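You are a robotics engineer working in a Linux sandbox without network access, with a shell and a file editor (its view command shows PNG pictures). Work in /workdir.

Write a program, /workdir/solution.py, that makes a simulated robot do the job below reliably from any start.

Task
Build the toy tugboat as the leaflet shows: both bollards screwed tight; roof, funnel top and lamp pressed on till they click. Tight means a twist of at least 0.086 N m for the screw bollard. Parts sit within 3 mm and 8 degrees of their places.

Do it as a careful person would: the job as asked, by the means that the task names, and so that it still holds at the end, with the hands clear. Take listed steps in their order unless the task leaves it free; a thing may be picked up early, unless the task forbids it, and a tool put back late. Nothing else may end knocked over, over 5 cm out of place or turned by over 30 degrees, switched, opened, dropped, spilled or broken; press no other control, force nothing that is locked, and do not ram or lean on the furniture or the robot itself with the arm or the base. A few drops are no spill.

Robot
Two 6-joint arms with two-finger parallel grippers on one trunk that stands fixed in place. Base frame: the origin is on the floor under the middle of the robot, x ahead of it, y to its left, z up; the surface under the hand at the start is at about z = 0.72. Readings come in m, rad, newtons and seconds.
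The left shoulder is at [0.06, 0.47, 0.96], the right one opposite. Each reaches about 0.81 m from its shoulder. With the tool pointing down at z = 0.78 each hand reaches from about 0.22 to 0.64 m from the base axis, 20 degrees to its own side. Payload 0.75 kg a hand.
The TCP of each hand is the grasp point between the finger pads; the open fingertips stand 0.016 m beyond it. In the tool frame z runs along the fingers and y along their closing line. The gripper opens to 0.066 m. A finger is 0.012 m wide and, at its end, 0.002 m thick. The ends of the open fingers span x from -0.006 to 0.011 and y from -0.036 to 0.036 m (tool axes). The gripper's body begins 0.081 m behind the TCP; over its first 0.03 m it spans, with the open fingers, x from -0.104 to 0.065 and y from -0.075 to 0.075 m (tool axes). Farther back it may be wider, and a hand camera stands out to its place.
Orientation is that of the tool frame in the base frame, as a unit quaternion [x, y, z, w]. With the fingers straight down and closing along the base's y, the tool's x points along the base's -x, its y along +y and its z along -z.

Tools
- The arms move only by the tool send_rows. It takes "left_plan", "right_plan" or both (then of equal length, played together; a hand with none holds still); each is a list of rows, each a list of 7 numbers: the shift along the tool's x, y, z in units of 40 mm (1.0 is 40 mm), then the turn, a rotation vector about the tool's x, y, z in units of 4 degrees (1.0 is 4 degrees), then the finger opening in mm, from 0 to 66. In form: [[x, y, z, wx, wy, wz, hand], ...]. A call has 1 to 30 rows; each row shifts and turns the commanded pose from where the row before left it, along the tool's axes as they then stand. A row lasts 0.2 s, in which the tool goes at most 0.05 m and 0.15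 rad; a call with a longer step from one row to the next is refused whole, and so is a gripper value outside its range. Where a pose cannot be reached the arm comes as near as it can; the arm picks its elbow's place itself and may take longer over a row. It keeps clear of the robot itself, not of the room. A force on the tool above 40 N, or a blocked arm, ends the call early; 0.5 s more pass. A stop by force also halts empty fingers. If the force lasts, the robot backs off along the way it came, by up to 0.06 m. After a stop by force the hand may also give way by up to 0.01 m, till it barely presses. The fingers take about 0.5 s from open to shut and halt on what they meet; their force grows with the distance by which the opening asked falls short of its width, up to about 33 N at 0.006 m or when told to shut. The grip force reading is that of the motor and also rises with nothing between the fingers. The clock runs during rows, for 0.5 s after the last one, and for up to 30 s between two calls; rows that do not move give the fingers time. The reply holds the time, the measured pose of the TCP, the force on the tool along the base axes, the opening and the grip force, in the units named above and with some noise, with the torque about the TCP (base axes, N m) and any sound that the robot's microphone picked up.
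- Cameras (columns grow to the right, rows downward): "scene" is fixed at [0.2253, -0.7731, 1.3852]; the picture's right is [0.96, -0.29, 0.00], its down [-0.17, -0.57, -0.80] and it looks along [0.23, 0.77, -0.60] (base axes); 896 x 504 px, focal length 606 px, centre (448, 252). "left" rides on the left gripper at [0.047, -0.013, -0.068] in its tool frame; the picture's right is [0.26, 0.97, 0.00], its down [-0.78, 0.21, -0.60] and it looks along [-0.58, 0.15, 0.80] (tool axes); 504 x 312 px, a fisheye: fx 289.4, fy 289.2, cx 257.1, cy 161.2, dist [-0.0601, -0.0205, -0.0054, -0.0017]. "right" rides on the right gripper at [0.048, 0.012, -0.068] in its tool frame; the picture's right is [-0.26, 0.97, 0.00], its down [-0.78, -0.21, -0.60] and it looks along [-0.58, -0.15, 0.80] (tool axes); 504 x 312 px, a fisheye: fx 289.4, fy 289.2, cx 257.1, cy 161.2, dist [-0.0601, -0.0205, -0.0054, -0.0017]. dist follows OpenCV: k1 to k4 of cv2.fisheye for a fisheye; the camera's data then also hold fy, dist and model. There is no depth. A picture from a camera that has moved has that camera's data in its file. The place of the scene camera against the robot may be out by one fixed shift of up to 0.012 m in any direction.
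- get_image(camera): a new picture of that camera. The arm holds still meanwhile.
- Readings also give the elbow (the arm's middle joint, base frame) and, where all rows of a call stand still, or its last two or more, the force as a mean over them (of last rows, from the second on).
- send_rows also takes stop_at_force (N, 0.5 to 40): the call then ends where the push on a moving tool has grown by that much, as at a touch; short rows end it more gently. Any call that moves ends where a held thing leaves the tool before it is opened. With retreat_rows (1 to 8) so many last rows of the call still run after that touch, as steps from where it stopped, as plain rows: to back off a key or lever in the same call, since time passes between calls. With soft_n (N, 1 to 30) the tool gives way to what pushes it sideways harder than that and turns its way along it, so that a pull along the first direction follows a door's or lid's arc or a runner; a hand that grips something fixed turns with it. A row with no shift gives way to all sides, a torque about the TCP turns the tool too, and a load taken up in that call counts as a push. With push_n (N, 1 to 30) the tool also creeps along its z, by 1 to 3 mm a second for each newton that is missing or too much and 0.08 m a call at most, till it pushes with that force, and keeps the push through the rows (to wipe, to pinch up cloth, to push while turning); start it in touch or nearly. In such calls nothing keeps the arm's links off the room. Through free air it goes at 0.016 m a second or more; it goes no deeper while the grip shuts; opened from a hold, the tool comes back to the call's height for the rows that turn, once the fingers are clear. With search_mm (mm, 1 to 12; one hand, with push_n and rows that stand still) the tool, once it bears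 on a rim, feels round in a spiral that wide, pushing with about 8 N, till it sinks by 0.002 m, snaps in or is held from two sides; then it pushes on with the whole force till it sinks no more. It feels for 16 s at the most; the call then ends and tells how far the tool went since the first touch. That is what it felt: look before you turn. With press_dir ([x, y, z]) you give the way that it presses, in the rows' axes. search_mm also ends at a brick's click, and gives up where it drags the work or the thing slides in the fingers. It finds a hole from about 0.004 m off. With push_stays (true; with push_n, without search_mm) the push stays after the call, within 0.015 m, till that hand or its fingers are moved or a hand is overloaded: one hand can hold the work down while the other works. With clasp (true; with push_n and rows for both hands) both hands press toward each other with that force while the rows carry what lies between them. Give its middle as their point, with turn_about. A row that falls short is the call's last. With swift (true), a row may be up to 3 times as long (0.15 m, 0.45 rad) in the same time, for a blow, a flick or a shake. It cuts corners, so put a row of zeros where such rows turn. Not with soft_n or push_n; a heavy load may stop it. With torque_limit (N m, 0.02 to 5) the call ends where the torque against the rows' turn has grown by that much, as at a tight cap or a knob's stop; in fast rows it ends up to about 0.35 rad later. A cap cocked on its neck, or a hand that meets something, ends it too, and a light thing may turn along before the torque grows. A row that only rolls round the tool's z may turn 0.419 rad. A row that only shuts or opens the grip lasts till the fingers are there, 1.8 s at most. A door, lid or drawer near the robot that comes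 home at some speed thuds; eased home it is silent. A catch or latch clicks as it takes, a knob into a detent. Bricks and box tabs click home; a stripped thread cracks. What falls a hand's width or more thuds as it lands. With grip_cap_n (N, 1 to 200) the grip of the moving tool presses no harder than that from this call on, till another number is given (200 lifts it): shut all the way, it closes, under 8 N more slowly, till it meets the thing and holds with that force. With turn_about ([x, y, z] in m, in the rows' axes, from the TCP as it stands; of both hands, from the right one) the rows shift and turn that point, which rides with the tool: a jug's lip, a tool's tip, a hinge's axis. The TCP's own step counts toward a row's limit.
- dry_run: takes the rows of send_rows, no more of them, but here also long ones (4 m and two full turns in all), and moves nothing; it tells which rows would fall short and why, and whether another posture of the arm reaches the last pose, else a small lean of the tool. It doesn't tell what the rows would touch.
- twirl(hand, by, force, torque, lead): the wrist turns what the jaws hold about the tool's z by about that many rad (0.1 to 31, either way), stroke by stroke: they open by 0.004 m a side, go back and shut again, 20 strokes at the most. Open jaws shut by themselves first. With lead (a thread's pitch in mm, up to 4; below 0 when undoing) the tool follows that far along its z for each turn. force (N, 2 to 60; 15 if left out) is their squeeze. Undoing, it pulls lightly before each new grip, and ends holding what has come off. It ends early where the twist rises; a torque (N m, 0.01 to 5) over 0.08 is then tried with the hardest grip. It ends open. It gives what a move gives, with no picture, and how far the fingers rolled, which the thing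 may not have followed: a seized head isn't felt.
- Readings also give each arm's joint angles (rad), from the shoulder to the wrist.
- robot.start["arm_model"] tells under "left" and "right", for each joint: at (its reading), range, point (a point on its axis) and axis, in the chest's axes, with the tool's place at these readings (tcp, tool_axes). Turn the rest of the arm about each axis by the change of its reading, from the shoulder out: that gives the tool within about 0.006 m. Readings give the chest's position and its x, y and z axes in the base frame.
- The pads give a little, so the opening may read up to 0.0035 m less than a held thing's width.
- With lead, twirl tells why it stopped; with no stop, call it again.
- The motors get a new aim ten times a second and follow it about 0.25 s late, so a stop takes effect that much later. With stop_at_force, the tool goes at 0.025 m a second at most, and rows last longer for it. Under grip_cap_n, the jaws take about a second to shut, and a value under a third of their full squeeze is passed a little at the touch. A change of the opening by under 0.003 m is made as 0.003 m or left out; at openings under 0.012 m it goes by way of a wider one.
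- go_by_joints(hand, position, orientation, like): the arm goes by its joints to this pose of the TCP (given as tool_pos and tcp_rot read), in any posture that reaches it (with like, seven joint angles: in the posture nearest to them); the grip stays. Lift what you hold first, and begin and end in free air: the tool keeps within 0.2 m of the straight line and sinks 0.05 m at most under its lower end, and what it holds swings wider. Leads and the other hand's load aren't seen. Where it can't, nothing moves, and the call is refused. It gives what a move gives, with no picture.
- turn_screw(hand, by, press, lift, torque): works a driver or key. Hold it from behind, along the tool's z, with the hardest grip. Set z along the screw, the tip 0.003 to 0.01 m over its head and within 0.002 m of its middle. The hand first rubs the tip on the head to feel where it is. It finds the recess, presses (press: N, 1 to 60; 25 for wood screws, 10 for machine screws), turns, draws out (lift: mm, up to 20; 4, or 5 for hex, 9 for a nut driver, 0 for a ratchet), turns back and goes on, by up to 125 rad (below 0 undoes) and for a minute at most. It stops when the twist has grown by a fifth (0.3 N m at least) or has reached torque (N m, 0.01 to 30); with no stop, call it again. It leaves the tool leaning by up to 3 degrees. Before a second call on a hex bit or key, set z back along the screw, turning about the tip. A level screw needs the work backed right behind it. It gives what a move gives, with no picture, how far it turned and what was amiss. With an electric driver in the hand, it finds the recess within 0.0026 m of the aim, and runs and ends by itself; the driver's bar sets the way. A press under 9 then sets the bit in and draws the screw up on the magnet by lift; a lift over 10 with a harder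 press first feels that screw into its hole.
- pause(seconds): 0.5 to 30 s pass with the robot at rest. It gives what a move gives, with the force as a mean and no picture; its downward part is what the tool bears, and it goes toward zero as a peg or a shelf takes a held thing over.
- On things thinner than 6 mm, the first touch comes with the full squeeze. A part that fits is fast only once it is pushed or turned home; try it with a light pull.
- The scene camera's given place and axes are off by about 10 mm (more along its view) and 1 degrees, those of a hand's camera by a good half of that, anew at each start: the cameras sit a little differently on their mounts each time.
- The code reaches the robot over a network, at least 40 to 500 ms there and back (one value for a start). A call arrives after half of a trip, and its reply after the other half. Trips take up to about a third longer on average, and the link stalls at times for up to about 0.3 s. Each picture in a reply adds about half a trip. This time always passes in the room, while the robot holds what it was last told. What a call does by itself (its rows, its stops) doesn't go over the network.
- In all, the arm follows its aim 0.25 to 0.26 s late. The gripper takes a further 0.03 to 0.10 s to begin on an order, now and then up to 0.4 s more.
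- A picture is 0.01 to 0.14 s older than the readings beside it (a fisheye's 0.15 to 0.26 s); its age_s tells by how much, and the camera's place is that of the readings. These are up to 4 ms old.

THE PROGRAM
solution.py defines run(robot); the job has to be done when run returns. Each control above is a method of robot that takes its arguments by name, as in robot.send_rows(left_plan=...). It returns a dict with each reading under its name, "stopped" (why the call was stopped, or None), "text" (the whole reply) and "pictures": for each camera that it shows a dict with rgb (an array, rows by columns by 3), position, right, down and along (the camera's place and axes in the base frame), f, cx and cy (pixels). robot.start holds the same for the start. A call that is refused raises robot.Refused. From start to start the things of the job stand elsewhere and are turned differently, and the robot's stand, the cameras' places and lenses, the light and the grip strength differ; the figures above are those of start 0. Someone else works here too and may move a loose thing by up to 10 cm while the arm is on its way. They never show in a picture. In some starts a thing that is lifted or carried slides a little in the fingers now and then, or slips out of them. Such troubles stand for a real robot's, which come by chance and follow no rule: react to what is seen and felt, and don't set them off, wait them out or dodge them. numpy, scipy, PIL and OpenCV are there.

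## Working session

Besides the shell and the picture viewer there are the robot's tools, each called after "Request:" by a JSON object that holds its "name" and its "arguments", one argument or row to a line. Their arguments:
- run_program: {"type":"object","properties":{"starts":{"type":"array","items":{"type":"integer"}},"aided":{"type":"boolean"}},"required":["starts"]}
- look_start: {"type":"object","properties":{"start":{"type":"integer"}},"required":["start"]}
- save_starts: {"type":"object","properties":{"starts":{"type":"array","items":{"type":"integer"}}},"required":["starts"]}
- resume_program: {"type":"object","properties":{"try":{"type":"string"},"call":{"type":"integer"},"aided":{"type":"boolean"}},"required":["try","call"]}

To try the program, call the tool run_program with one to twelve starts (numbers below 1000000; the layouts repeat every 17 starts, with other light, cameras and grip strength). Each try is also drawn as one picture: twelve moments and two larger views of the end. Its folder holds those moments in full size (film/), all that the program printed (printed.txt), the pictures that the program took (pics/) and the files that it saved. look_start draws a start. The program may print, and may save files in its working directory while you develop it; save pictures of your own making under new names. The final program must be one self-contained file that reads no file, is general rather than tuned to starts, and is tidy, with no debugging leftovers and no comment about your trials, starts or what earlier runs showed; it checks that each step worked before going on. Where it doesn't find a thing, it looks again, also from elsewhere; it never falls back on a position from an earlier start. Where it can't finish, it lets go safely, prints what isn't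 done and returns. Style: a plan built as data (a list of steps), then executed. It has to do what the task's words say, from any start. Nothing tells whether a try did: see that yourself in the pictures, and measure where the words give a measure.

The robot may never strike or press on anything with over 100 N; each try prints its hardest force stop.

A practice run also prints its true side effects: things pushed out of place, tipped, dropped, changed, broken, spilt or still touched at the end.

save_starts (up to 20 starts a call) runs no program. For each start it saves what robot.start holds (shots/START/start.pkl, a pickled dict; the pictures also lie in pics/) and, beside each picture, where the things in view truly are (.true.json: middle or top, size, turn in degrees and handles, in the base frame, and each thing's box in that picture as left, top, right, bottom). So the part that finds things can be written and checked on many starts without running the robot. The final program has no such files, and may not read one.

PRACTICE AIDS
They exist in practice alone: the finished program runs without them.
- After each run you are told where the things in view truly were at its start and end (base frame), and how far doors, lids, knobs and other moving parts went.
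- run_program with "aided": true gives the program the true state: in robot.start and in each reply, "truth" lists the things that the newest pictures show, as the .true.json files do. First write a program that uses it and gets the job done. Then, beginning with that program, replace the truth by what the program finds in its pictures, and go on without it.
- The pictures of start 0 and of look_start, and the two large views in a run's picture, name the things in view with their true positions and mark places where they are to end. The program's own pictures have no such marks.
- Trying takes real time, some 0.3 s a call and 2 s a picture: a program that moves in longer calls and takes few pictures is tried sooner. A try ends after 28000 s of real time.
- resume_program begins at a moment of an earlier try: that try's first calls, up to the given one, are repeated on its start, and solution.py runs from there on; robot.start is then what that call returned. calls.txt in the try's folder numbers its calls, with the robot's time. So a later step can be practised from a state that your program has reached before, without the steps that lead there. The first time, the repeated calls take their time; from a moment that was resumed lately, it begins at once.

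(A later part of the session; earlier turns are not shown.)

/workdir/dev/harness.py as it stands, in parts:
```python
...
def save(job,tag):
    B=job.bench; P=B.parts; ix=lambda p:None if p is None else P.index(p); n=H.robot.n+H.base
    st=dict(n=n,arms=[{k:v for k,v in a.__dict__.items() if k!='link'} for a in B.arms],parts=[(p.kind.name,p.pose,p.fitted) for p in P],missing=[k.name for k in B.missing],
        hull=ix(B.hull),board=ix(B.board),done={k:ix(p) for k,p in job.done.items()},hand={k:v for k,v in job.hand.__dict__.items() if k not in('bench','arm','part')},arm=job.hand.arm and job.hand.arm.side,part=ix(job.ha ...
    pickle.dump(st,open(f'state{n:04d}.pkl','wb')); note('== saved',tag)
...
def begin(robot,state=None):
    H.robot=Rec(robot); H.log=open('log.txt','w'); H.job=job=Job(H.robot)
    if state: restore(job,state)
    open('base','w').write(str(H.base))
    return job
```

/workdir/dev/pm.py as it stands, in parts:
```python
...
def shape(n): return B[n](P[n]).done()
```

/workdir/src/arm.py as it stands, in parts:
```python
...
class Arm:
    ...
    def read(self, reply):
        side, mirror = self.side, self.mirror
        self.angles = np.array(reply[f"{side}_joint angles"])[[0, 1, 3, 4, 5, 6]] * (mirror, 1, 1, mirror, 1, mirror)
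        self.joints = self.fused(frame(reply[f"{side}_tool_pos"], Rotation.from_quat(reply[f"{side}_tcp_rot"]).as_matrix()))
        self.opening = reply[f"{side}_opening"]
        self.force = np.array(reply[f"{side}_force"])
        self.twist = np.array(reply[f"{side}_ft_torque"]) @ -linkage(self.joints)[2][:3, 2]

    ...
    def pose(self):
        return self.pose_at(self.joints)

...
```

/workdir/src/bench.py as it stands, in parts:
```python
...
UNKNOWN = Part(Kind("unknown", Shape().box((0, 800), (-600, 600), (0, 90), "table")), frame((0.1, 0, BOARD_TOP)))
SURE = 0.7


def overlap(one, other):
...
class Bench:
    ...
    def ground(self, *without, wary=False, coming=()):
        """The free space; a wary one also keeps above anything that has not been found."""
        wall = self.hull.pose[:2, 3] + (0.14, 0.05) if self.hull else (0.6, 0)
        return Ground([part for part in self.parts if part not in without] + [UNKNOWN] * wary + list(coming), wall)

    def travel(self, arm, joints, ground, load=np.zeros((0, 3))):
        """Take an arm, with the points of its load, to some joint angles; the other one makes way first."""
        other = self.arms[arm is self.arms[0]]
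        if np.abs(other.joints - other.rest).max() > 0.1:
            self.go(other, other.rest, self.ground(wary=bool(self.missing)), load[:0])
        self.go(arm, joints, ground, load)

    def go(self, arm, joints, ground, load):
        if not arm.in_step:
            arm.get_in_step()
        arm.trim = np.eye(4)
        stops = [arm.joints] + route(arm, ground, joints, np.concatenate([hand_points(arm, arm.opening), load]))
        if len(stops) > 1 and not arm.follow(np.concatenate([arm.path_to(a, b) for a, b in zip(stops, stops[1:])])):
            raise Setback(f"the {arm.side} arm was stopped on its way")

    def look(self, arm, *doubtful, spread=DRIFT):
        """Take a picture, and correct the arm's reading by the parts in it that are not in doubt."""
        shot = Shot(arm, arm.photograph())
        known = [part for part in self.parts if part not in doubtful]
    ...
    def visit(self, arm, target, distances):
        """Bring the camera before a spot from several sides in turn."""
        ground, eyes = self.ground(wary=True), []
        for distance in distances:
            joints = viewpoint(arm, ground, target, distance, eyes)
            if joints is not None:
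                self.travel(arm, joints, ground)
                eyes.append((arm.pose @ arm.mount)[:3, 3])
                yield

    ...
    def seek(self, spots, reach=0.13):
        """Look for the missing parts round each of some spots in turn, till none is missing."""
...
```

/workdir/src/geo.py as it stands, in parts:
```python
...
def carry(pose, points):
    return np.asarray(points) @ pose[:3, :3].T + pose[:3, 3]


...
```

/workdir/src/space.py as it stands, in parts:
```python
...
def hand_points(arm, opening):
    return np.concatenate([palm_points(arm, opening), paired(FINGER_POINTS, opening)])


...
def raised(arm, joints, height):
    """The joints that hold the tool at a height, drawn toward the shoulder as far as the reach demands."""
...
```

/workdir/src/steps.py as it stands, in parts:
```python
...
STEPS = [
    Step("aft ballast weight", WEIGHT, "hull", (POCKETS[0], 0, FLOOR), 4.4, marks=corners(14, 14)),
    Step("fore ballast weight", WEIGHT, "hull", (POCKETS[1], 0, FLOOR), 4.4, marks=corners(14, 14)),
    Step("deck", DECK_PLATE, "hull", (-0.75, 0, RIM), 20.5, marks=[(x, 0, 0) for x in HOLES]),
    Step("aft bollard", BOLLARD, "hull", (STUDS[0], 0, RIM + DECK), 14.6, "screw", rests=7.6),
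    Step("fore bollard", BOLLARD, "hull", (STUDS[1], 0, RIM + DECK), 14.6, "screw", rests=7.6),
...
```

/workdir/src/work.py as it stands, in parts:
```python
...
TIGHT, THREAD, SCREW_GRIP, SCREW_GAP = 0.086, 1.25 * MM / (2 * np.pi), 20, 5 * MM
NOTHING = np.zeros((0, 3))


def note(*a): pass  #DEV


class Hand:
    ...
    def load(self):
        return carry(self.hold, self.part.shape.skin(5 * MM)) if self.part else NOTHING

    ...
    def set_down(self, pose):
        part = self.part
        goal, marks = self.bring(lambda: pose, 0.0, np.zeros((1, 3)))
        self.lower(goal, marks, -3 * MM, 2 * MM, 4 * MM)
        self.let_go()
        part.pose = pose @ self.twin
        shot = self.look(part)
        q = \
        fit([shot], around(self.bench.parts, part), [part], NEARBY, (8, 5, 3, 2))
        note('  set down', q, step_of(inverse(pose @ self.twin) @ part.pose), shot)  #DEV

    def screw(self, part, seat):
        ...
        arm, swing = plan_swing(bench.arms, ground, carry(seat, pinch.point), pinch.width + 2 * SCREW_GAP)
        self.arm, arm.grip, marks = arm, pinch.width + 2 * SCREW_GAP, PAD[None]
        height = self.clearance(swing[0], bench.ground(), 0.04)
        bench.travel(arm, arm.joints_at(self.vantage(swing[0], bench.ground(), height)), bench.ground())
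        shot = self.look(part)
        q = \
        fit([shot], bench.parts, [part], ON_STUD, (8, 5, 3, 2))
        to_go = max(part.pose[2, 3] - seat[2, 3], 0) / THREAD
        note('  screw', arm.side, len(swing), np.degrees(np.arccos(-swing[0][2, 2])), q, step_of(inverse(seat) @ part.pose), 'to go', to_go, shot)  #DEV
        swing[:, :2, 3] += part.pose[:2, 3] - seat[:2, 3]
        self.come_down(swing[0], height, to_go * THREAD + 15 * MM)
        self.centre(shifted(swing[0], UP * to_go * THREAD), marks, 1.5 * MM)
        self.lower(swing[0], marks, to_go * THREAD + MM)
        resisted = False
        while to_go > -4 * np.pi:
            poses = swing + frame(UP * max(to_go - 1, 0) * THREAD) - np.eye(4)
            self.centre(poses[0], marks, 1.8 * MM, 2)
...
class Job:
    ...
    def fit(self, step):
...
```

```bash
cd /workdir; cat src/geo.py src/scene.py
```

```text
import cv2
import numpy as np
from scipy.spatial.transform import Rotation

# ---------------------------------------------------------------- rigid motions

MM = 0.001
UP = np.array([0.0, 0.0, 1.0])


def rot_x(a):
    c, s = np.cos(a), np.sin(a)
    return np.array([[1, 0, 0], [0, c, -s], [0, s, c]])


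def rot_y(a):
    c, s = np.cos(a), np.sin(a)
    return np.array([[c, 0, s], [0, 1, 0], [-s, 0, c]])


def rot_z(a):
    c, s = np.cos(a), np.sin(a)
    return np.array([[c, -s, 0], [s, c, 0], [0, 0, 1]])


def rot_of(vector):
    return cv2.Rodrigues(np.asarray(vector, float))[0]


def vector_of(rot):
    skew = np.array([rot[2, 1] - rot[1, 2], rot[0, 2] - rot[2, 0], rot[1, 0] - rot[0, 1]]) / 2
    sine, cosine = np.linalg.norm(skew), (np.trace(rot) - 1) / 2
    if cosine < -0.9:
        return Rotation.from_matrix(rot).as_rotvec()
    return skew * (np.arctan2(sine, cosine) / sine if sine > 1e-12 else 1.0)


def frame(position=(0, 0, 0), rot=None):
    pose = np.eye(4)
    pose[:3, 3] = position
    if rot is not None:
        pose[:3, :3] = rot
    return pose


def inverse(pose):
    return frame(-pose[:3, :3].T @ pose[:3, 3], pose[:3, :3].T)


def carry(pose, points):
    return np.asarray(points) @ pose[:3, :3].T + pose[:3, 3]


def nudge(step):
    """The pose of a shift (first three numbers) and a turn (last three)."""
    return frame(step[:3], rot_of(step[3:6]))


def step_of(pose):
    return np.concatenate([pose[:3, 3], vector_of(pose[:3, :3])])


def shifted(pose, by):
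    return frame(pose[:3, 3] + by, pose[:3, :3])


def spun(pose, angle, about):
    """A pose turned about the upright line through a point."""
    return frame(about, rot_z(angle)) @ shifted(pose, -about)


def unit(vectors):
    vectors = np.asarray(vectors, float)
    return vectors / np.maximum(np.linalg.norm(vectors, axis=-1, keepdims=True), 1e-12)


def wrap(angle, period=2 * np.pi):
    return (angle + period / 2) % period - period / 2


def heading(pose):
    return np.arctan2(pose[1, 0], pose[0, 0])


def lean(pose):
    return np.arccos(np.clip(pose[2, 2], -1, 1))


def cross(a, b):
    return np.stack([a[..., 1] * b[..., 2] - a[..., 2] * b[..., 1], a[..., 2] * b[..., 0] - a[..., 0] * b[..., 2],
                     a[..., 0] * b[..., 1] - a[..., 1] * b[..., 0]], -1)


# ---------------------------------------------------------------- shapes

class Shape:
    """A rigid body made of coloured four-cornered faces; it is built in millimetres."""

    def __init__(self):
        self.vertices, self.quads, self.colours, self.smooth, self.marks = [], [], [], [], []

    def loft(self, rings, colours, caps=(True, True), smooth=False):
        """Skin a sequence of counter-clockwise rings of points, given from the bottom up."""
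        count, base = len(rings[0]), len(self.vertices)
        if not isinstance(colours, list):
            colours = [colours] * max(len(rings) - 1, 1)
        for ring in rings:
            self.vertices.extend(ring)
        for k in range(len(rings) - 1):
            low, high = base + k * count, base + (k + 1) * count
            for i in range(count):
                j = (i + 1) % count
                self._face([low + i, low + j, high + j, high + i], colours[k], smooth)
        if caps[0]:
            self._fan([base + i for i in range(count)][::-1], colours[0])
        if caps[1]:
            self._fan([base + (len(rings) - 1) * count + i for i in range(count)], colours[-1])
        return self

    def _face(self, quad, colour, smooth=False):
        self.quads.append(quad)
        self.colours.append(colour)
        self.smooth.append(smooth)

    def _fan(self, loop, colour):
        for i in range(1, len(loop) - 1, 2):
            self._face([loop[0], loop[i], loop[i + 1], loop[min(i + 2, len(loop) - 1)]], colour)

    def prism(self, outline, low, high, colour, at=None):
        rings = [np.column_stack([outline, np.full(len(outline), z)]) for z in (low, high)]
        return self.loft(rings if at is None else [carry(at, ring) for ring in rings], colour)

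    def box(self, x, y, z, colour, at=None):
        return self.prism([(x[0], y[0]), (x[1], y[0]), (x[1], y[1]), (x[0], y[1])], z[0], z[1], colour, at)

    def turned(self, profile, colours, at=None, caps=(True, True), sides=24, smooth=False):
        """A body of revolution about z, from (radius, height) pairs."""
        angles = np.arange(sides) * 2 * np.pi / sides
        grow = 1 + (np.pi / sides) ** 2 / 3
        rings = [np.column_stack([r * grow * np.cos(angles), r * grow * np.sin(angles), np.full(sides, z)])
                 for r, z in profile]
        return self.loft(rings if at is None else [carry(at, ring) for ring in rings], colours, caps, smooth)

    def tube(self, inner, outer, low, high, colour, at=None):
        profile = [(inner, low), (outer, low), (outer, high), (inner, high), (inner, low)]
        return self.turned(profile, colour, at, caps=(False, False))

    def patch(self, outline, at, colour):
        """A flat print on the plane z = 0 of the frame `at`."""
        return self.loft([carry(at, np.column_stack([outline, np.full(len(outline), 0.03)]))], colour, (False, True))

    def done(self):
        self.vertices = np.array(self.vertices, float) * MM
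        self.quads, self.smooth = np.array(self.quads), np.array(self.smooth)
        self.paints = np.array([HUE_OF.get(c, -1) for c in self.colours])
        self.colours = np.array([PAINTS[c] for c in self.colours], np.float32)
        corners = self.vertices[self.quads]
        self.normals = unit(cross(corners[:, 2] - corners[:, 0], corners[:, 3] - corners[:, 1]))
        self.low, self.high = self.vertices.min(0), self.vertices.max(0)
        self.middle = (self.low + self.high) / 2
        self.radius = np.linalg.norm(self.vertices - self.middle, axis=1).max()
        twin = np.unique(np.round(self.vertices, 7), axis=0, return_index=True, return_inverse=True)
        same = twin[1][twin[2].ravel()]
        faces_at = {}
        for face, quad in enumerate(same[self.quads]):
            for a, b in zip(quad, np.roll(quad, -1)):
                if a != b:
                    faces_at.setdefault((min(a, b), max(a, b)), []).append(face)
        self.edges = np.array(list(faces_at))
        self.beside = np.array([(faces[0], faces[-1]) for faces in faces_at.values()])
        a, b = self.beside.T
        bent = (self.normals[a] * self.normals[b]).sum(1) < np.cos(np.radians(28))
        self.sharp = (a == b) | (bent & ~(self.smooth[a] & self.smooth[b])) | (self.colours[a] != self.colours[b]).any(1)
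        return self

    def skin(self, spacing):
        """Points all over the surface, about `spacing` apart."""
        points = []
        for a, b, c, d in self.vertices[self.quads]:
            u, v = (np.linspace(0, 1, int(max(np.linalg.norm(p - q), np.linalg.norm(r - s)) / spacing + 1.8))[:, None, None]
                    for p, q, r, s in ((a, b, d, c), (a, d, b, c)))
            near, far = a + (b - a) * u, d + (c - d) * u
            points.append((near + (far - near) * v.reshape(1, -1, 1)).reshape(-1, 3))
        points = np.concatenate(points)
        return points[np.unique(np.round(points / (0.7 * spacing)), axis=0, return_index=True)[1]]

    def cast(self, eye, rays):
        """Distance and face of the first hit of each ray from `eye` (inf and -1 for none)."""
        depth, which = np.full(len(rays), np.inf), np.full(len(rays), -1)
        towards = self.middle - eye
        along = rays @ towards
        near = np.flatnonzero((towards @ towards - np.maximum(along, 0) ** 2) < self.radius ** 2 * 1.01)
        corners = self.vertices[self.quads] - eye
        offset = (corners[:, 0] * self.normals).sum(1)
        front = np.flatnonzero(offset < 0)
        if not len(near) or not len(front):
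            return depth, which
        corners = corners[front]
        walls = unit(cross(np.roll(corners, -1, 1), corners)).astype(np.float32).transpose(1, 2, 0)
        for start in range(0, len(near), 4000):
            chunk = near[start:start + 4000]
            some = rays[chunk].astype(np.float32)
            inside = some @ walls[0] >= -1e-6
            for wall in walls[1:]:
                inside &= some @ wall >= -1e-6
            ray, face = np.nonzero(inside)
            ray, face = chunk[ray], front[face]
            reach = offset[face] / np.minimum((rays[ray] * self.normals[face]).sum(1), -1e-9)
            order = np.argsort(-reach)
            depth[ray[order]], which[ray[order]] = reach[order], face[order]
        return depth, which

    def outline(self, eye, spacing):
        """Points on the creases and contours that face `eye`, `spacing` radians apart, as (edge, fraction)."""
        front = ((eye - self.vertices[self.quads[:, 0]]) * self.normals).sum(1) > 0
        a, b = front[self.beside.T]
        shown = np.flatnonzero((self.sharp & (a | b)) | (a != b))
        ends = self.vertices[self.edges[shown]] - eye
        span = np.linalg.norm(unit(ends[:, 0]) - unit(ends[:, 1]), axis=1) / spacing
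        total = np.cumsum(span)
        marks = np.arange(0.5, total[-1], 1.0) if len(total) else np.zeros(0)
        index = np.searchsorted(total, marks)
        return shown[index], 1 - (total[index] - marks) / np.maximum(span[index], 1e-9)

    def on_edges(self, edge, fraction):
        a, b = self.vertices[self.edges[edge, 0]], self.vertices[self.edges[edge, 1]]
        return a + (b - a) * fraction[:, None], unit(b - a)


PAINTS = {
    "red": (175, 45, 48), "tan": (205, 175, 120), "white": (215, 210, 205), "blue": (62, 105, 180),
    "yellow": (220, 180, 40), "black": (52, 50, 52), "steel": (125, 125, 130), "brown": (110, 72, 48),
    "orange": (225, 115, 45), "amber": (235, 160, 65), "green": (75, 150, 60), "teal": (68, 108, 108),
    "glass": (40, 75, 95), "table": (200, 196, 192), "finger": (36, 35, 35), "hoop": (35, 35, 35),
    "hole": (45, 55, 55), "brass": (170, 135, 55),
}


# How each paint shows in a picture that is balanced on the board: mean and spread of the
# log brightness, of log red over green and of log blue over green.
HUES = {
    "teal": (4.53, 0.24, -0.42, 0.06, 0.0, 0.035), "red": (4.15, 0.45, 0.95, 0.33, 0.0, 0.07),
    "tan": (4.95, 0.3, 0.04, 0.05, -0.36, 0.07), "white": (5.2, 0.28, -0.11, 0.04, -0.04, 0.03),
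    "steel": (4.92, 0.17, -0.135, 0.04, 0.0, 0.028), "black": (4.0, 0.36, -0.13, 0.08, -0.01, 0.04),
    "brown": (4.3, 0.25, 0.2, 0.07, -0.29, 0.08), "orange": (4.75, 0.32, 0.4, 0.14, -0.65, 0.22),
    "yellow": (4.5, 0.45, 0.07, 0.06, -1.3, 0.38), "blue": (4.4, 0.45, -0.55, 0.14, 0.42, 0.09),
    "green": (4.15, 0.45, -0.6, 0.14, -0.68, 0.22),
}
HUE_OF = {name: k for k, name in enumerate(HUES)}
HUE_OF["amber"] = HUE_OF["orange"]
ALIKE = np.eye(len(HUES), dtype=np.float32)
ALIKE[3:5, 3:5] = (1, 0.3), (0.8, 1.2)
from space import *
# ---------------------------------------------------------------- what the cameras tell

FLAT = np.array([30 * MM, 30 * MM, 1e-6, 1e-6, 1e-6, 1.0])
SLACK = np.array([0.35 * MM] * 3 + [0.002] * 3)
ARM_SPREAD = np.array([0.01] * 3 + [0.03] * 3 + [0.001] + [0.03] * 5)
KNUCKLES = {side: Shape().box((-32, 29), sorted((side * 9, side * 45)), (-81, -39), "finger").done() for side in (-1, 1)}


class Shot:
    """A picture with the joint angles at which it was taken."""

    def __init__(self, arm, picture):
        self.arm, self.picture, self.joints, self.opening = arm, picture, arm.joints.copy(), arm.opening
        self.slack, self.masks = np.eye(4), None
        self.slack = inverse(self.camera) @ arm.trim @ self.camera
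        board = picture.board_colour()
        arm.board_colour = arm.board_colour if board is None else board
        picture.sort_hues(arm.board_colour)

    @property
    def camera(self):
        return self.arm.base @ linkage(self.joints + self.arm.zero)[2] @ self.arm.mount @ self.slack

    def hand(self, shapes=FINGERS):
        tool = self.camera @ inverse(self.arm.mount)
        return [(shape, tool @ frame((0, side * self.opening / 2, 0))) for side, shape in shapes.items()]

    def sketch(self, bodies):
        """The distance and the hue of the bodies at every third pixel."""
        cells = np.stack(np.meshgrid(*(np.arange(1, size, 3) for size in self.picture.size)), -1)
        depth, _, _, hue = render(self.camera, bodies, self.picture.rays(cells.reshape(-1, 2)))
        return depth.reshape(cells.shape[:2]), hue.reshape(cells.shape[:2])

    def guard(self, held=False):
        """The pixels that the hand may cover; a held part is seen up to the very fingers."""
        if self.masks is None:
            masks = [np.isfinite(self.sketch(self.hand(shapes))[0]).repeat(3, 0).repeat(3, 1) for shapes in (KNUCKLES, FINGERS)]
            self.masks = [cv2.dilate(mask.astype(np.uint8), np.ones((9, 9))) > 0 for mask in (masks[0] | masks[1], masks[0])]
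        return self.masks[held]

    def shows(self, point):
        seen = carry(inverse(self.camera), point)
        pixel = self.picture.project(seen)
        return seen[2] > 0 and self.picture.holds(pixel, 8) and not self.guard()[int(pixel[1]), int(pixel[0])]

    def edges(self, parts, wanted, reach, spacing=3.0, held=False):
        bodies = [(part.shape, part.pose) for part in parts] + self.hand()
        found = expected_edges(self.picture, self.camera, bodies, [parts.index(part) for part in wanted], spacing, self.guard(held))
        return [(part, match_edges(self.picture, edges, reach)) for part, edges in zip(wanted, found) if len(edges.depth)]


def in_frame(terms, pose, target):
    """Turn derivatives by a motion in the frame `pose` into those by a motion in the frame `target`."""
    local = inverse(target) @ pose
    shift = terms[:, :3] @ local[:3, :3].T
    return np.hstack([shift, terms[:, 3:] @ local[:3, :3].T + cross(local[:3, 3], shift)])


def find_mount(arm, shots):
    """Work out how the camera sits on the hand from the outlines of the fingers."""
    shifts = (np.array(list(np.ndindex(15, 15, 19))) - (7, 7, 9)) * (2, 2, 2.5) * MM
    score, arm.mount = np.zeros(len(shifts)), arm.nominal_mount

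    def outlines(shot):
        fingers = [(shape, frame((0, side * shot.opening / 2, 0))) for side, shape in FINGERS.items()]
        found = expected_edges(shot.picture, arm.mount, fingers, (0, 1), 3.0)
        return [(inverse(arm.mount) @ pose, edges.only(edges.border)) for (_, pose), edges in zip(fingers, found)]

    for shot in shots:
        grey = np.log(shot.picture.soft.max(2) + 5)
        bright = cv2.GaussianBlur(np.clip(grey, *np.percentile(grey, (20, 50))), (0, 0), 1.5)
        for _, edges in outlines(shot):
            edges = edges.only((edges.points[:, 2] > -0.025) & (np.arange(len(edges.depth)) % 2 == 0))
            for way in (-1, 1):
                points = shot.picture.rays(edges.pixels + way * 6 * edges.normals) * edges.depth[:, None]
                cell = np.clip(shot.picture.project(points - shifts[:, None]).astype(int), 0, shot.picture.size - 1)
                score += way * bright[cell[..., 1], cell[..., 0]] @ np.sign(edges.step[:, 0])
    arm.mount = arm.nominal_mount @ frame(shifts[score.argmax()])
    prior = np.diag(np.repeat([0.01, 0.015], 3) ** -2.0)
    for reach in (12, 8, 6, 4, 3, 2, 2):
        normal, pull, fits = prior.copy(), prior @ step_of(inverse(arm.nominal_mount) @ arm.mount), []
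        for shot in shots:
            for local, edges in outlines(shot):
                miss, slope, weight = edge_terms(shot.picture, local, match_edges(shot.picture, edges, reach), max(0.6, 0.35 * reach))
                slope = -in_frame(slope, local, np.eye(4))
                normal, pull = normal + slope.T @ (slope * weight[:, None]), pull + slope.T @ (weight * miss)
                fits.extend((np.abs(miss) < 0.8) & (weight > 0))
        arm.mount = arm.mount @ nudge(-np.linalg.solve(normal, pull))
    return np.mean(fits)


def calibrate(shots, parts, loose, reaches):
    """Adjust the arms, the pictures and the loose parts together till the parts' edges fit all pictures."""
    arms = list(dict.fromkeys(shot.arm for shot in shots))
    places, size = {}, 0
    for thing, count in [(arm, 12) for arm in arms] + [(thing, 6) for thing in shots + loose]:
        places[thing], size = np.arange(size, size + count), size + count
    for reach in reaches:
        found = [(shot, part, edges) for shot in shots for part, edges in shot.edges(parts, parts, reach, 4.0 + reach / 4)]
        for scale in (max(0.8, 0.6 * reach), max(0.6, 0.3 * reach)):
            spread, pull = np.zeros(size), np.zeros(size)
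            for arm in arms:
                spread[places[arm]], pull[places[arm]] = ARM_SPREAD, np.append(step_of(inverse(arm.shoulder) @ arm.base), arm.zero)
            for shot in shots:
                spread[places[shot]], pull[places[shot]] = SLACK * max(1, reach / 6), step_of(shot.slack)
            for part in loose:
                spread[places[part]] = FLAT * (0.2, 0.2, 1, 1, 1, 0.2)
            normal, pull, chains, fits = np.diag(spread ** -2), pull / spread ** 2, {}, {shot: [0] for shot in shots}
            for shot in shots:
                axes, pivots, _ = linkage(shot.joints + shot.arm.zero)
                joints = np.hstack([cross(pivots, axes), axes])
                chains[shot] = shot.camera, np.vstack([np.eye(6), joints]).T
            for shot, part, edges in found:
                camera, chain = chains[shot]
                miss, slope, weight = edge_terms(shot.picture, inverse(camera) @ part.pose, edges, scale)
                terms = [-in_frame(slope, part.pose, shot.arm.base) @ chain, -in_frame(slope, part.pose, camera)]
                index = [places[shot.arm], places[shot]]
                if part in loose:
                    terms.append(in_frame(slope, part.pose, frame(part.pose[:3, 3])))
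                    index.append(places[part])
                terms, index, weight = np.hstack(terms), np.concatenate(index), weight / max(1, reach / 3) ** 2
                normal[np.ix_(index, index)] += terms.T @ (terms * weight[:, None])
                pull[index] += terms.T @ (weight * miss)
                fits[shot].extend((np.abs(miss) < 0.8) & (weight > 0))
            step = -np.linalg.solve(normal, pull)
            for arm in arms:
                arm.base, arm.zero = arm.base @ nudge(step[places[arm][:6]]), arm.zero + step[places[arm][6:]]
            for shot in shots:
                shot.slack = shot.slack @ nudge(step[places[shot]])
            for part in loose:
                part.pose = frame(part.pose[:3, 3] + step[places[part][:3]], rot_of(step[places[part][3:]]) @ part.pose[:3, :3])
    return np.array([np.mean(fits[shot]) for shot in shots])


def fit(shots, parts, moving, spread, reaches, about=None, held=False):
    """Move some parts as one body till their edges fit the pictures; gives the share of edges that do, and their number."""
    about = frame(moving[0].middle) if about is None else about
    first, total, fits = [part.pose for part in moving], np.zeros(6), []
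    for reach in reaches:
        found = [(shot, shot.camera, part, edges) for shot in shots for part, edges in shot.edges(parts, moving, reach, 2.0, held)]
        for scale in (max(0.8, 0.6 * reach), max(0.7, 0.4 * reach), max(0.6, 0.25 * reach)):
            normal, pull, fits = np.diag(spread ** -2.0), total / spread ** 2, []
            doubt = max(1, reach / 2) * max(1, sum(len(entry[3].depth) for entry in found) / 300)
            for shot, camera, part, edges in found:
                miss, slope, weight = edge_terms(shot.picture, inverse(camera) @ part.pose, edges, scale)
                slope, weight = in_frame(slope, part.pose, shifted(about, about[:3, :3] @ total[:3])), weight / doubt
                normal, pull = normal + slope.T @ (slope * weight[:, None]), pull + slope.T @ (weight * miss)
                fits.extend((np.abs(miss) < 0.9) & (weight > 0))
            total = total - np.linalg.solve(normal, pull)
            for part, pose in zip(moving, first):
                part.pose = about @ nudge(total) @ inverse(about) @ pose
    return np.sum(fits) / (len(fits) + 5), len(fits)


def register(shot, parts, known, spread, reaches):
    """Move the camera of a picture till the edges of the known parts fit it."""
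    poses, camera = [part.pose for part in known], shot.camera
    quality = fit([shot], parts, known, spread, reaches, camera)
    shot.slack = shot.slack @ inverse(camera) @ poses[0] @ inverse(known[0].pose) @ camera
    for part, pose in zip(known, poses):
        part.pose = pose
    return quality


def align(shot, parts):
    """Turn the camera of a picture till the colours of known parts roughly fall where they show."""
    _, hue = shot.sketch([(part.shape, part.pose) for part in parts])
    hue = np.where(cv2.dilate((hue >= 0).astype(np.uint8), np.ones((13, 13))) > 0, np.maximum(hue, HUE_OF["teal"]), -1)
    row, column = np.nonzero((hue >= 0) & ~shot.guard()[1::3, 1::3])
    row, column = (index[::len(index) // 1200 + 1] for index in (row, column))
    if len(row) < 200:
        return
    rays, best = shot.picture.rays(np.column_stack([column, row]) * 3 + 1), np.zeros(3)
    for step, count in ((0.03, 9), (0.01, 7)):
        turns = best + (np.array(list(np.ndindex(count, count, count))) - count // 2) * step
        pixels = shot.picture.project(rays @ Rotation.from_rotvec(turns).as_matrix())
        cell = np.clip(pixels.astype(int), 0, shot.picture.size - 1)
        odds = shot.picture.odds[cell[..., 1] // 2, cell[..., 0] // 2, hue[row, column]]
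        seen = shot.picture.holds(pixels) & ~shot.guard()[cell[..., 1], cell[..., 0]]
        best = turns[((odds * seen).sum(1) / (seen.sum(1) + 30) - 300 * (turns ** 2).sum(1)).argmax()]
    shot.slack = shot.slack @ frame(rot=rot_of(best))


class Layers:
    """What the pictures show at a few heights over a patch of the table, leaving out the parts that are known."""

    LEVELS = np.array([4, 11, 19, 32]) * MM
    patterns = {}

    def __init__(self, shots, parts, low, high, cell, floor=TABLE_TOP):
        self.low, self.cell = np.array(low), cell
        cells = tuple(((np.array(high) - low) / cell).astype(int))
        self.floor = height_map(parts, self.low, cells, cell, floor)
        flat = self.low + np.stack(np.meshgrid(*map(np.arange, cells), indexing="ij"), -1) * cell
        points = np.concatenate([np.dstack([flat, self.floor + level]).reshape(-1, 3) for level in self.LEVELS]).astype(np.float32)
        total, weight = np.zeros((len(points), len(HUES)), np.float32), np.zeros((len(points), 1), np.float32)
        for shot in shots:
            seen = carry(inverse(shot.camera).astype(np.float32), points)
            reach = np.linalg.norm(seen, axis=1)
            index = np.flatnonzero((seen[:, 2] > 0.55 * reach) & (reach < 0.55))
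            pixels = shot.picture.project(seen[index])
            inside = shot.picture.holds(pixels)
            index, pixels = index[inside], pixels[inside]
            column, row = (pixels + 0.5).astype(int).T
            depth, hue = shot.sketch([(part.shape, part.pose) for part in parts])
            known = cv2.dilate((hue[..., None] == np.arange(len(HUES))).astype(np.uint8), np.ones((3, 3)))
            known[..., HUE_OF["teal"]] = 0
            known[..., HUE_OF["steel"]] = known[..., HUE_OF["white"]] = known[..., HUE_OF["steel"]] | known[..., HUE_OF["white"]]
            share = ((depth[row // 3, column // 3] > reach[index]) & ~shot.guard()[row, column]) * (0.2 / reach[index]) ** 3
            total[index] += shot.picture.hues(pixels) * (1 - known[row // 3, column // 3]) * (share[:, None] / 255).astype(np.float32)
            weight[index, 0] += share
        self.odds = ((total @ ALIKE + 0.02 * 0.3) / (weight + 0.02)).reshape(len(self.LEVELS), *cells, -1)
        self.seen = weight.reshape(len(self.LEVELS), *cells)[0]

    def pattern(self, kind, rest):
        """How a part shows in the layers when it is seen from all round: a zero-mean mask for each level and hue."""
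        key = kind, rest, self.cell
        if key not in self.patterns:
            corners = carry(kind.rests[rest], kind.shape.vertices)
            middle = (corners.min(0) + corners.max(0)) / 2 * (1, 1, 0)
            pose, half = shifted(kind.rests[rest], -middle), int((np.hypot(*(corners - middle).T[:2]).max() + 0.01) / self.cell)
            flat = (np.array(list(np.ndindex(2 * half + 1, 2 * half + 1))) - half) * self.cell
            masks = {}
            for k, height in enumerate(self.LEVELS[self.LEVELS < max(corners[:, 2].max() + MM, 0.005)]):
                points, shares = np.column_stack([flat, np.full(len(flat), height)]), np.zeros((len(flat), len(HUES)))
                for eye in [0.25 * UP] + [rot_z(turn * np.pi / 4) @ (0.13, 0, 0.22) for turn in range(8)]:
                    hue = render(frame(eye), [(kind.shape, pose)], unit(points - eye))[3]
                    shares += (hue[:, None] == np.arange(len(HUES))) / 9
                for hue in np.flatnonzero(shares.max(0) > 0.3):
                    mask = shares[:, hue].reshape(2 * half + 1, -1).astype(np.float32)
                    near = cv2.dilate((shares.sum(1) > 0.4).reshape(mask.shape).astype(np.uint8),
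                                      cv2.getStructuringElement(cv2.MORPH_ELLIPSE, (2 * int(0.008 / self.cell) + 1,) * 2)) > 0
                    masks[k, hue] = (mask - mask[near].mean()) * near
            scale = sum((mask ** 2).sum() for mask in masks.values())
            self.patterns[key] = pose, {which: mask / scale for which, mask in masks.items()}, half
        return self.patterns[key]

    def guesses(self, kind, rest, count):
        """The likeliest poses of a part that lies in a given way, with their scores."""
        pose, masks, half = self.pattern(kind, rest)
        on_end = abs(kind.rests[rest][2, 2]) > 0.9
        period = 360 // kind.repeats if on_end else 360
        yaws = np.arange(0, period, 15 if half * self.cell < 0.05 else 7.5 if half * self.cell < 0.1 else 5)
        best, which = np.full(self.floor.shape, -1, np.float32), np.zeros(self.floor.shape)
        for yaw in yaws:
            spin = cv2.getRotationMatrix2D((half, half), yaw, 1)
            score = sum(cv2.filter2D(self.odds[level, ..., hue], -1, cv2.warpAffine(mask, spin, mask.shape))
                        for (level, hue), mask in masks.items())
            which[score > best], best = yaw, np.maximum(best, score)
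        found = []
        for _ in range(count):
            cell = np.unravel_index(best.argmax(), best.shape)
            around = tuple(slice(max(k - half // 2, 0), k + half // 2 + 1) for k in cell)
            place = (*(self.low + np.array(cell) * self.cell), np.percentile(self.floor[around], 60))
            found.append((float(best[cell]), frame(place, rot_z(np.radians(which[cell]))) @ pose))
            best[around] = -1
        return found


def nearest(shots, point, count):
    return sorted((shot for shot in shots if shot.shows(point)), key=lambda shot: np.linalg.norm(shot.camera[:3, 3] - point))[:count]


def around(parts, part):
    """The parts that may hide or back a part, and the part itself."""
    return [other for other in parts if other is not part and
            np.linalg.norm(other.middle - part.middle) < other.shape.radius + part.shape.radius + 0.08] + [part]


def agreement(shots, parts, part):
    """How well the pictures show the part's colours where it should show."""
    odds, bodies = [], [(other.shape, other.pose) for other in parts]
    for shot in shots:
        corners = shot.picture.project(carry(inverse(shot.camera) @ part.pose, part.shape.vertices))
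        low, high = np.maximum(corners.min(0), 0), np.minimum(corners.max(0), shot.picture.size - 1)
        pixels = low + np.array(list(np.ndindex(22, 22))) / 21 * np.maximum(high - low, 0)
        pixels = pixels[shot.picture.holds(pixels)]
        _, owner, _, hue = render(shot.camera, bodies + shot.hand(), shot.picture.rays(pixels))
        mine = (owner == parts.index(part)) & (hue >= 0)
        shown = shot.picture.hues(pixels[mine]) @ ALIKE / 255
        odds.extend(shown[np.arange(mine.sum()), hue[mine]])
    return np.sum(odds) / (len(odds) + 10)
```

View /workdir/start0/pics/000_scene.png

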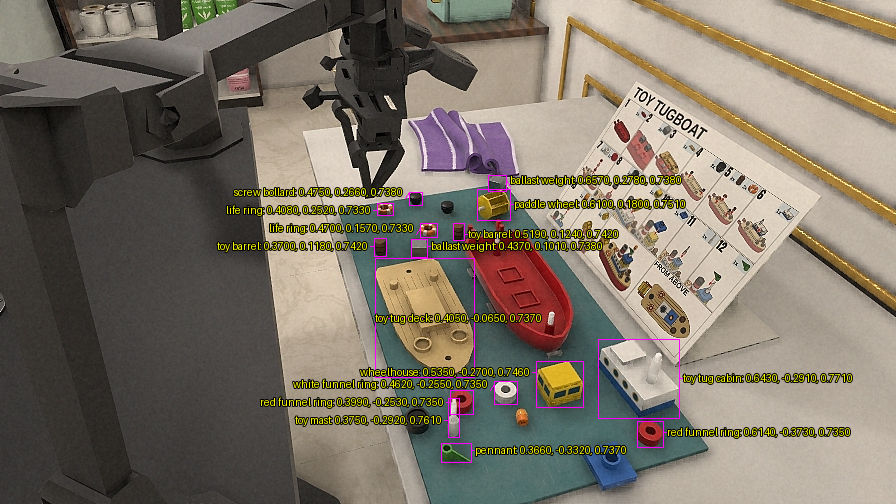

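```bash
cd /workdir; python3 - <<'E'
import re
s=open('src/bench.py').read()
s=s.replace('''        other = self.arms[arm is self.arms[0]]
        if np.abs(other.joints - other.rest).max() > 0.1:
            self.go(other, other.rest, self.ground(wary=bool(self.missing)), load[:0])
        self.go(arm, joints, ground, load)
''','''        other = self.arms[arm is self.arms[0]]
        if np.abs(other.joints - other.rest).max() > 0.1:
            self.park(other)
        self.go(arm, joints, ground, load)

    def climb(self, arm):
        """Raise an empty hand over all that may stand on the table unseen."""
        short = BOARD_TOP + UNKNOWN.shape.high[2] + 0.015 - carry(arm.pose, hand_points(arm, arm.opening))[:, 2].min()
        if short > 0.01:
            self.go(arm, raised(arm, arm.joints, arm.pose[2, 3] + short), self.ground())

    def park(self, arm):
        if self.missing:
            self.climb(arm)
        self.go(arm, arm.rest, self.ground(wary=bool(self.missing)))
''')
s=s.replace("def travel(self, arm, joints, ground, load=np.zeros((0, 3))):","def travel(self, arm, joints, ground, load=NOTHING):")
s=s.replace("def go(self, arm, joints, ground, load):","def go(self, arm, joints, ground, load=NOTHING):")
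s=s.replace('''        ground, eyes = self.ground(wary=True), []
''','''        ground, eyes = self.ground(wary=True), []
        self.climb(arm)
''')
s=s.replace("SURE = 0.7\n","SURE = 0.7\nNOTHING = np.zeros((0, 3))\n")
open('src/bench.py','w').write(s)
s=open('src/work.py').read()
s=s.replace("NOTHING = np.zeros((0, 3))\n","")
s=s.replace("        q = \\\n        fit(","        fit(").replace("note('  set down', q,","note('  set down',").replace("np.degrees(np.arccos(-swing[0][2, 2])), q,","np.degrees(np.arccos(-swing[0][2, 2])),")
open('src/work.py','w').write(s)
E
cat > solution.py <<'E'
import sys; sys.path[:0]=['/workdir/src','/workdir/dev']
from harness import *
def run(robot):
    job=begin(robot,'/workdir/runs/020_start2/state0459.pkl'); B=job.bench; h=job.hand
    for step in STEPS[7:14]:
        for _ in range(2):
            try: job.fit(step); break
            except Setback as e:
                note('setback',str(e))
                if not B.missing: return
                B.seek([carry(h.arm.pose,PAD)*(1,1,0)+UP*BOARD_TOP]); note('missing',len(B.missing))
        save(job,step.name)
E
cat dev/rec.py dev/replay.py m.sh dev/calls.py; ls runs
```

```text
import pickle,numpy as np,os
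class Rec:
    """records calls; rgb is left to the run's pics folder"""
    def __init__(s,robot):
        s.robot=robot; s.start=robot.start; s.Refused=robot.Refused; s.n=0; s.f=open('rec.pkl','wb'); s._put('start',{},robot.start)
    def _put(s,name,kw,r):
        r=dict(r)
        if 'pictures' in r: r['pictures']={c:{k:v for k,v in p.items() if k!='rgb'} for c,p in r['pictures'].items()}
        pickle.dump((s.n,name,kw,r),s.f); s.f.flush()
    def note(s,*a): pickle.dump((s.n,'note',a,{}),s.f); s.f.flush()
    def __getattr__(s,name):
        def f(**kw):
            s.n+=1; r=getattr(s.robot,name)(**kw); s._put(name,kw,r); return r
        return f
def records(run):
    out=[]
    with open(f'/workdir/runs/{run}/rec.pkl','rb') as f:
        while True:
            try: out.append(pickle.load(f))
            except Exception: return out
"""rebuild a logged look offline"""
from harness import *
from rec import records
import glob,json
from mont import mont
class L: pass
if os.path.exists('/workdir/v/a.png'): os.remove('/workdir/v/a.png')
def run_of(r): return os.path.basename(sorted(glob.glob(f'/workdir/runs/{r}*'))[0])
_c={}
def look_of(run,n):
    run=run_of(run)
    if run not in _c:
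        R=records(run); base=int(open(f'/workdir/runs/{run}/log.txt').readline().split()[0]) if not os.path.exists(f'/workdir/runs/{run}/base') else int(open(f'/workdir/runs/{run}/base').read())
        fs=sorted(f for f in glob.glob(f'/workdir/runs/{run}/pics/*.png') if not os.path.basename(f).startswith('000'))
        G=[(k+base,kw,r) for k,name,kw,r in R if name=='get_image']
        fs=fs[len(fs)-len(G):]
        _c[run]=R,{k:(f,kw,r) for (k,kw,r),f in zip(G,fs)}
    R,G=_c[run]; f,kw,r=G[n]; st=pickle.load(open(f'/workdir/runs/{run}/o{n:04d}.pkl','rb'))
    d=dict(r['pictures'][kw['camera']]); d['rgb']=cv2.imread(f)[...,::-1]
    link=L(); link.reply=R[0][3]; a=Arm(link,st['side']); a.mount=st['mount']; a.opening=st['opening']
    shot=Shot(a,Picture(d)); shot.slack=shot.slack@inverse(shot.camera)@st['camera']
    shot.extra=st
    return shot,[Part(KINDS[k],p) for k,p in st['parts']]
def show(shot,parts,reach=2): return overlay(shot.picture,shot.camera,[(p.shape,p.pose) for p in parts]+shot.hand(),reach=reach,spacing=3.0)
def held_of(shot,parts):
    T=shot.camera@inverse(shot.arm.mount); return T,min(parts,key=lambda p:np.linalg.norm(p.middle-carry(T,PAD)))
#!/bin/bash
# m.sh RUN cols scale n...
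r=$(ls -d /workdir/runs/$1* | head -1); c=$2; s=$3; shift 3; f=""; for n in "$@"; do f="$f $r/o$(printf %04d $n).jpg"; done
python3 /workdir/mont.py /workdir/v/a.png $c $s $f
import sys; from rec import *; import glob,numpy as np
run=os.path.basename(sorted(glob.glob(f'/workdir/runs/{sys.argv[1]}*'))[0]); base=int(open(f'/workdir/runs/{run}/base').read()); lo,hi=int(sys.argv[2]),int(sys.argv[3])
for n,name,kw,r in records(run):
    if lo<=n+base<=hi and name!='note':
        s='left' if 'left_plan' in kw or kw.get('hand')=='left' or kw.get('camera')=='left' else 'right'
        if name=='get_image': p=r['pictures'][kw['camera']]; print(n+base,name,np.round(p['position'],4),p.get('age_s')); continue
        rows=np.array(kw.get(s+'_plan',[[0]*7]))
        ex={k:v for k,v in r.items() if not k.startswith(('left_','right_','chest','pictures','text','truth','clock','stopped','left j','right j'))}
        print(n+base,name,s,len(rows),np.round(rows[:,:3].sum(0)*40,1),rows[-1,6].round(1),{k:v for k,v in kw.items() if 'plan' not in k and k not in('position','orientation','like','hand','press_dir')},r['clock'],r[s+'_tool_pos'],r[s+'_opening'],r[s+'_force'],r[s+'_ft_torque'],r['stopped'],ex or '')
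002_start0
003_start16
004_start16
005_start16
006_start3
007_start3
007_start8
008_start3
008_start8
010_start4
011_start0
011_start1
011_start10
011_start11
011_start12
011_start15
011_start2
011_start5
011_start6
011_start7
012_start2
013_start2
014_start2
015_start2
016_start2
017_start2
018_start2
019_start2
020_start2
```

Request:
{"name": "resume_program", "arguments": {
  "try": "020_start2",
  "call": 459,
  "aided": true
}}

```text
start 2: the program ran to its end; ended at 1277 s after 186 calls; force stops 0; side effects: none; picture: runs/021_start2/film.png
truly, at the start (base frame, m): ballast weight middle [0.56, 0.228, 0.738], turned -50.0 degrees; ballast weight middle [0.505, 0.298, 0.738], turned 143.0 degrees; toy tug deck middle [0.305, 0.085, 0.737], turned -89.0 degrees; toy tug cabin middle [0.534, -0.188, 0.771], turned -126.0 degrees; wheelhouse middle [0.564, -0.022, 0.746], turned -97.0 degrees; red funnel ring middle [0.464, -0.098, 0.735], turned 79.0 degrees; white funnel ring middle [0.377, -0.206, 0.735], turned -84.0 degrees; red funnel ring middle [0.297, -0.239, 0.735], turned -114.0 degrees; toy mast middle [0.275, -0.142, 0.761], turned -83.0 degrees; pennant middle [0.232, -0.257, 0.737], turned 94.0 degrees; life ring middle [0.512, 0.426, 0.733], turned 161.0 degrees; toy barrel middle [0.427, 0.288, 0.742], turned -32.0 degrees; life ring middle [0.261, 0.328, 0.733], turned -161.0 degrees; toy barrel middle [0.443, 0.333, 0.742], turned 110.0 degrees; paddle wheel middle [0.342, 0.297, 0.751], turned 179.0 degrees; screw bollard middle [0.335, 0.426, 0.738], turned 132.0 degrees
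truly, at the end (base frame, m): toy tug deck middle [0.459, 0.07, 0.781], turned -90.0 degrees; toy tug cabin middle [0.459, 0.071, 0.821], turned -90.0 degrees; wheelhouse middle [0.564, -0.022, 0.746], turned -97.0 degrees; red funnel ring middle [0.458, 0.097, 0.821], turned 21.0 degrees; white funnel ring middle [0.458, 0.097, 0.835], turned 19.0 degrees; red funnel ring middle [0.459, 0.097, 0.849], turned 135.0 degrees; toy mast middle [0.275, -0.142, 0.761], turned -83.0 degrees; pennant middle [0.232, -0.258, 0.737], turned 94.0 degrees; life ring middle [0.494, 0.146, 0.783], turned 139.0 degrees; toy barrel middle [0.431, -0.001, 0.792], turned -7.0 degrees; life ring middle [0.424, 0.146, 0.783], turned 179.0 degrees; toy barrel middle [0.489, -0.001, 0.792], turned 2.0 degrees; paddle wheel middle [0.342, 0.297, 0.751], turned 179.0 degrees; screw bollard middle [0.459, 0.18, 0.788], turned 101.0 degrees; screw bollard middle [0.459, -0.034, 0.788], turned -40.0 degrees; wheelhouse roof middle [0.435, -0.21, 0.739], turned -89.0 degrees
```

```bash
cd /workdir; grep -v "steer\|in hand\|  look\|opened\|host" runs/021*/log.txt; grep -A60 "funnel top right\|funnel top left" runs/021*/log.txt | head -70
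```

```text
 459 port life ring left tilt -0.00 toll 0.40 
 465   gripped 30.40 32.00 [2.3 0.3]
 483   seated True -0.82 0.58/165 [1.6 -0.5 -1.7 0.7 -0.8 -0.4] o0483
 483 == saved port life ring
 483 starboard life ring left tilt -15.00 toll 0.61 
 488   gripped 30.00 32.00 [1.4 -1.2]
 502   seated True -0.14 0.53/155 [0.3 -0.4 -1.7 0.3 0.4 0.1] o0502
 502 == saved starboard life ring
 502 cabin right tilt 30.00 toll 3.28 
 511   gripped 55.00 55.70 [0.4 1.1]
 530   seated True 2.05 0.77/549 [1.2 -0.2 0.2 0.2 0.5 -0.0] o0530
 530 == saved cabin
 530 lower red funnel ring right tilt 35.00 toll 1.65 
 537   gripped 28.50 29.60 [0.8 1.4]
 564   seated False 45.32 0.65/109 [0.3 0.2 -0.4 0.7 0.5 -0.2] o0564
 564 == saved lower red funnel ring
 564 white funnel ring right tilt 35.00 toll 1.90 
 572   gripped 28.50 29.60 [0.5 0.7]
 604   seated True 1.45 0.66/152 [-0.2 0.4 1.2 -1.5 -1.4 0.1] o0604
 604 == saved white funnel ring
 604 upper red funnel ring right tilt -40.00 toll 2.09 
 617   gripped 28.90 29.60 [0.7 1.2]
 644   seated True 2.19 0.62/158 [-1.5 0.4 0.4 0.2 2.1 0.0] o0644
 644 == saved upper red funnel ring
 644 funnel top right tilt -40.00 toll 2.11 
 645 setback the right arm was stopped on its way
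 644 funnel top right tilt -40.00 toll 2.11 
 645 setback the right arm was stopped on its way
```

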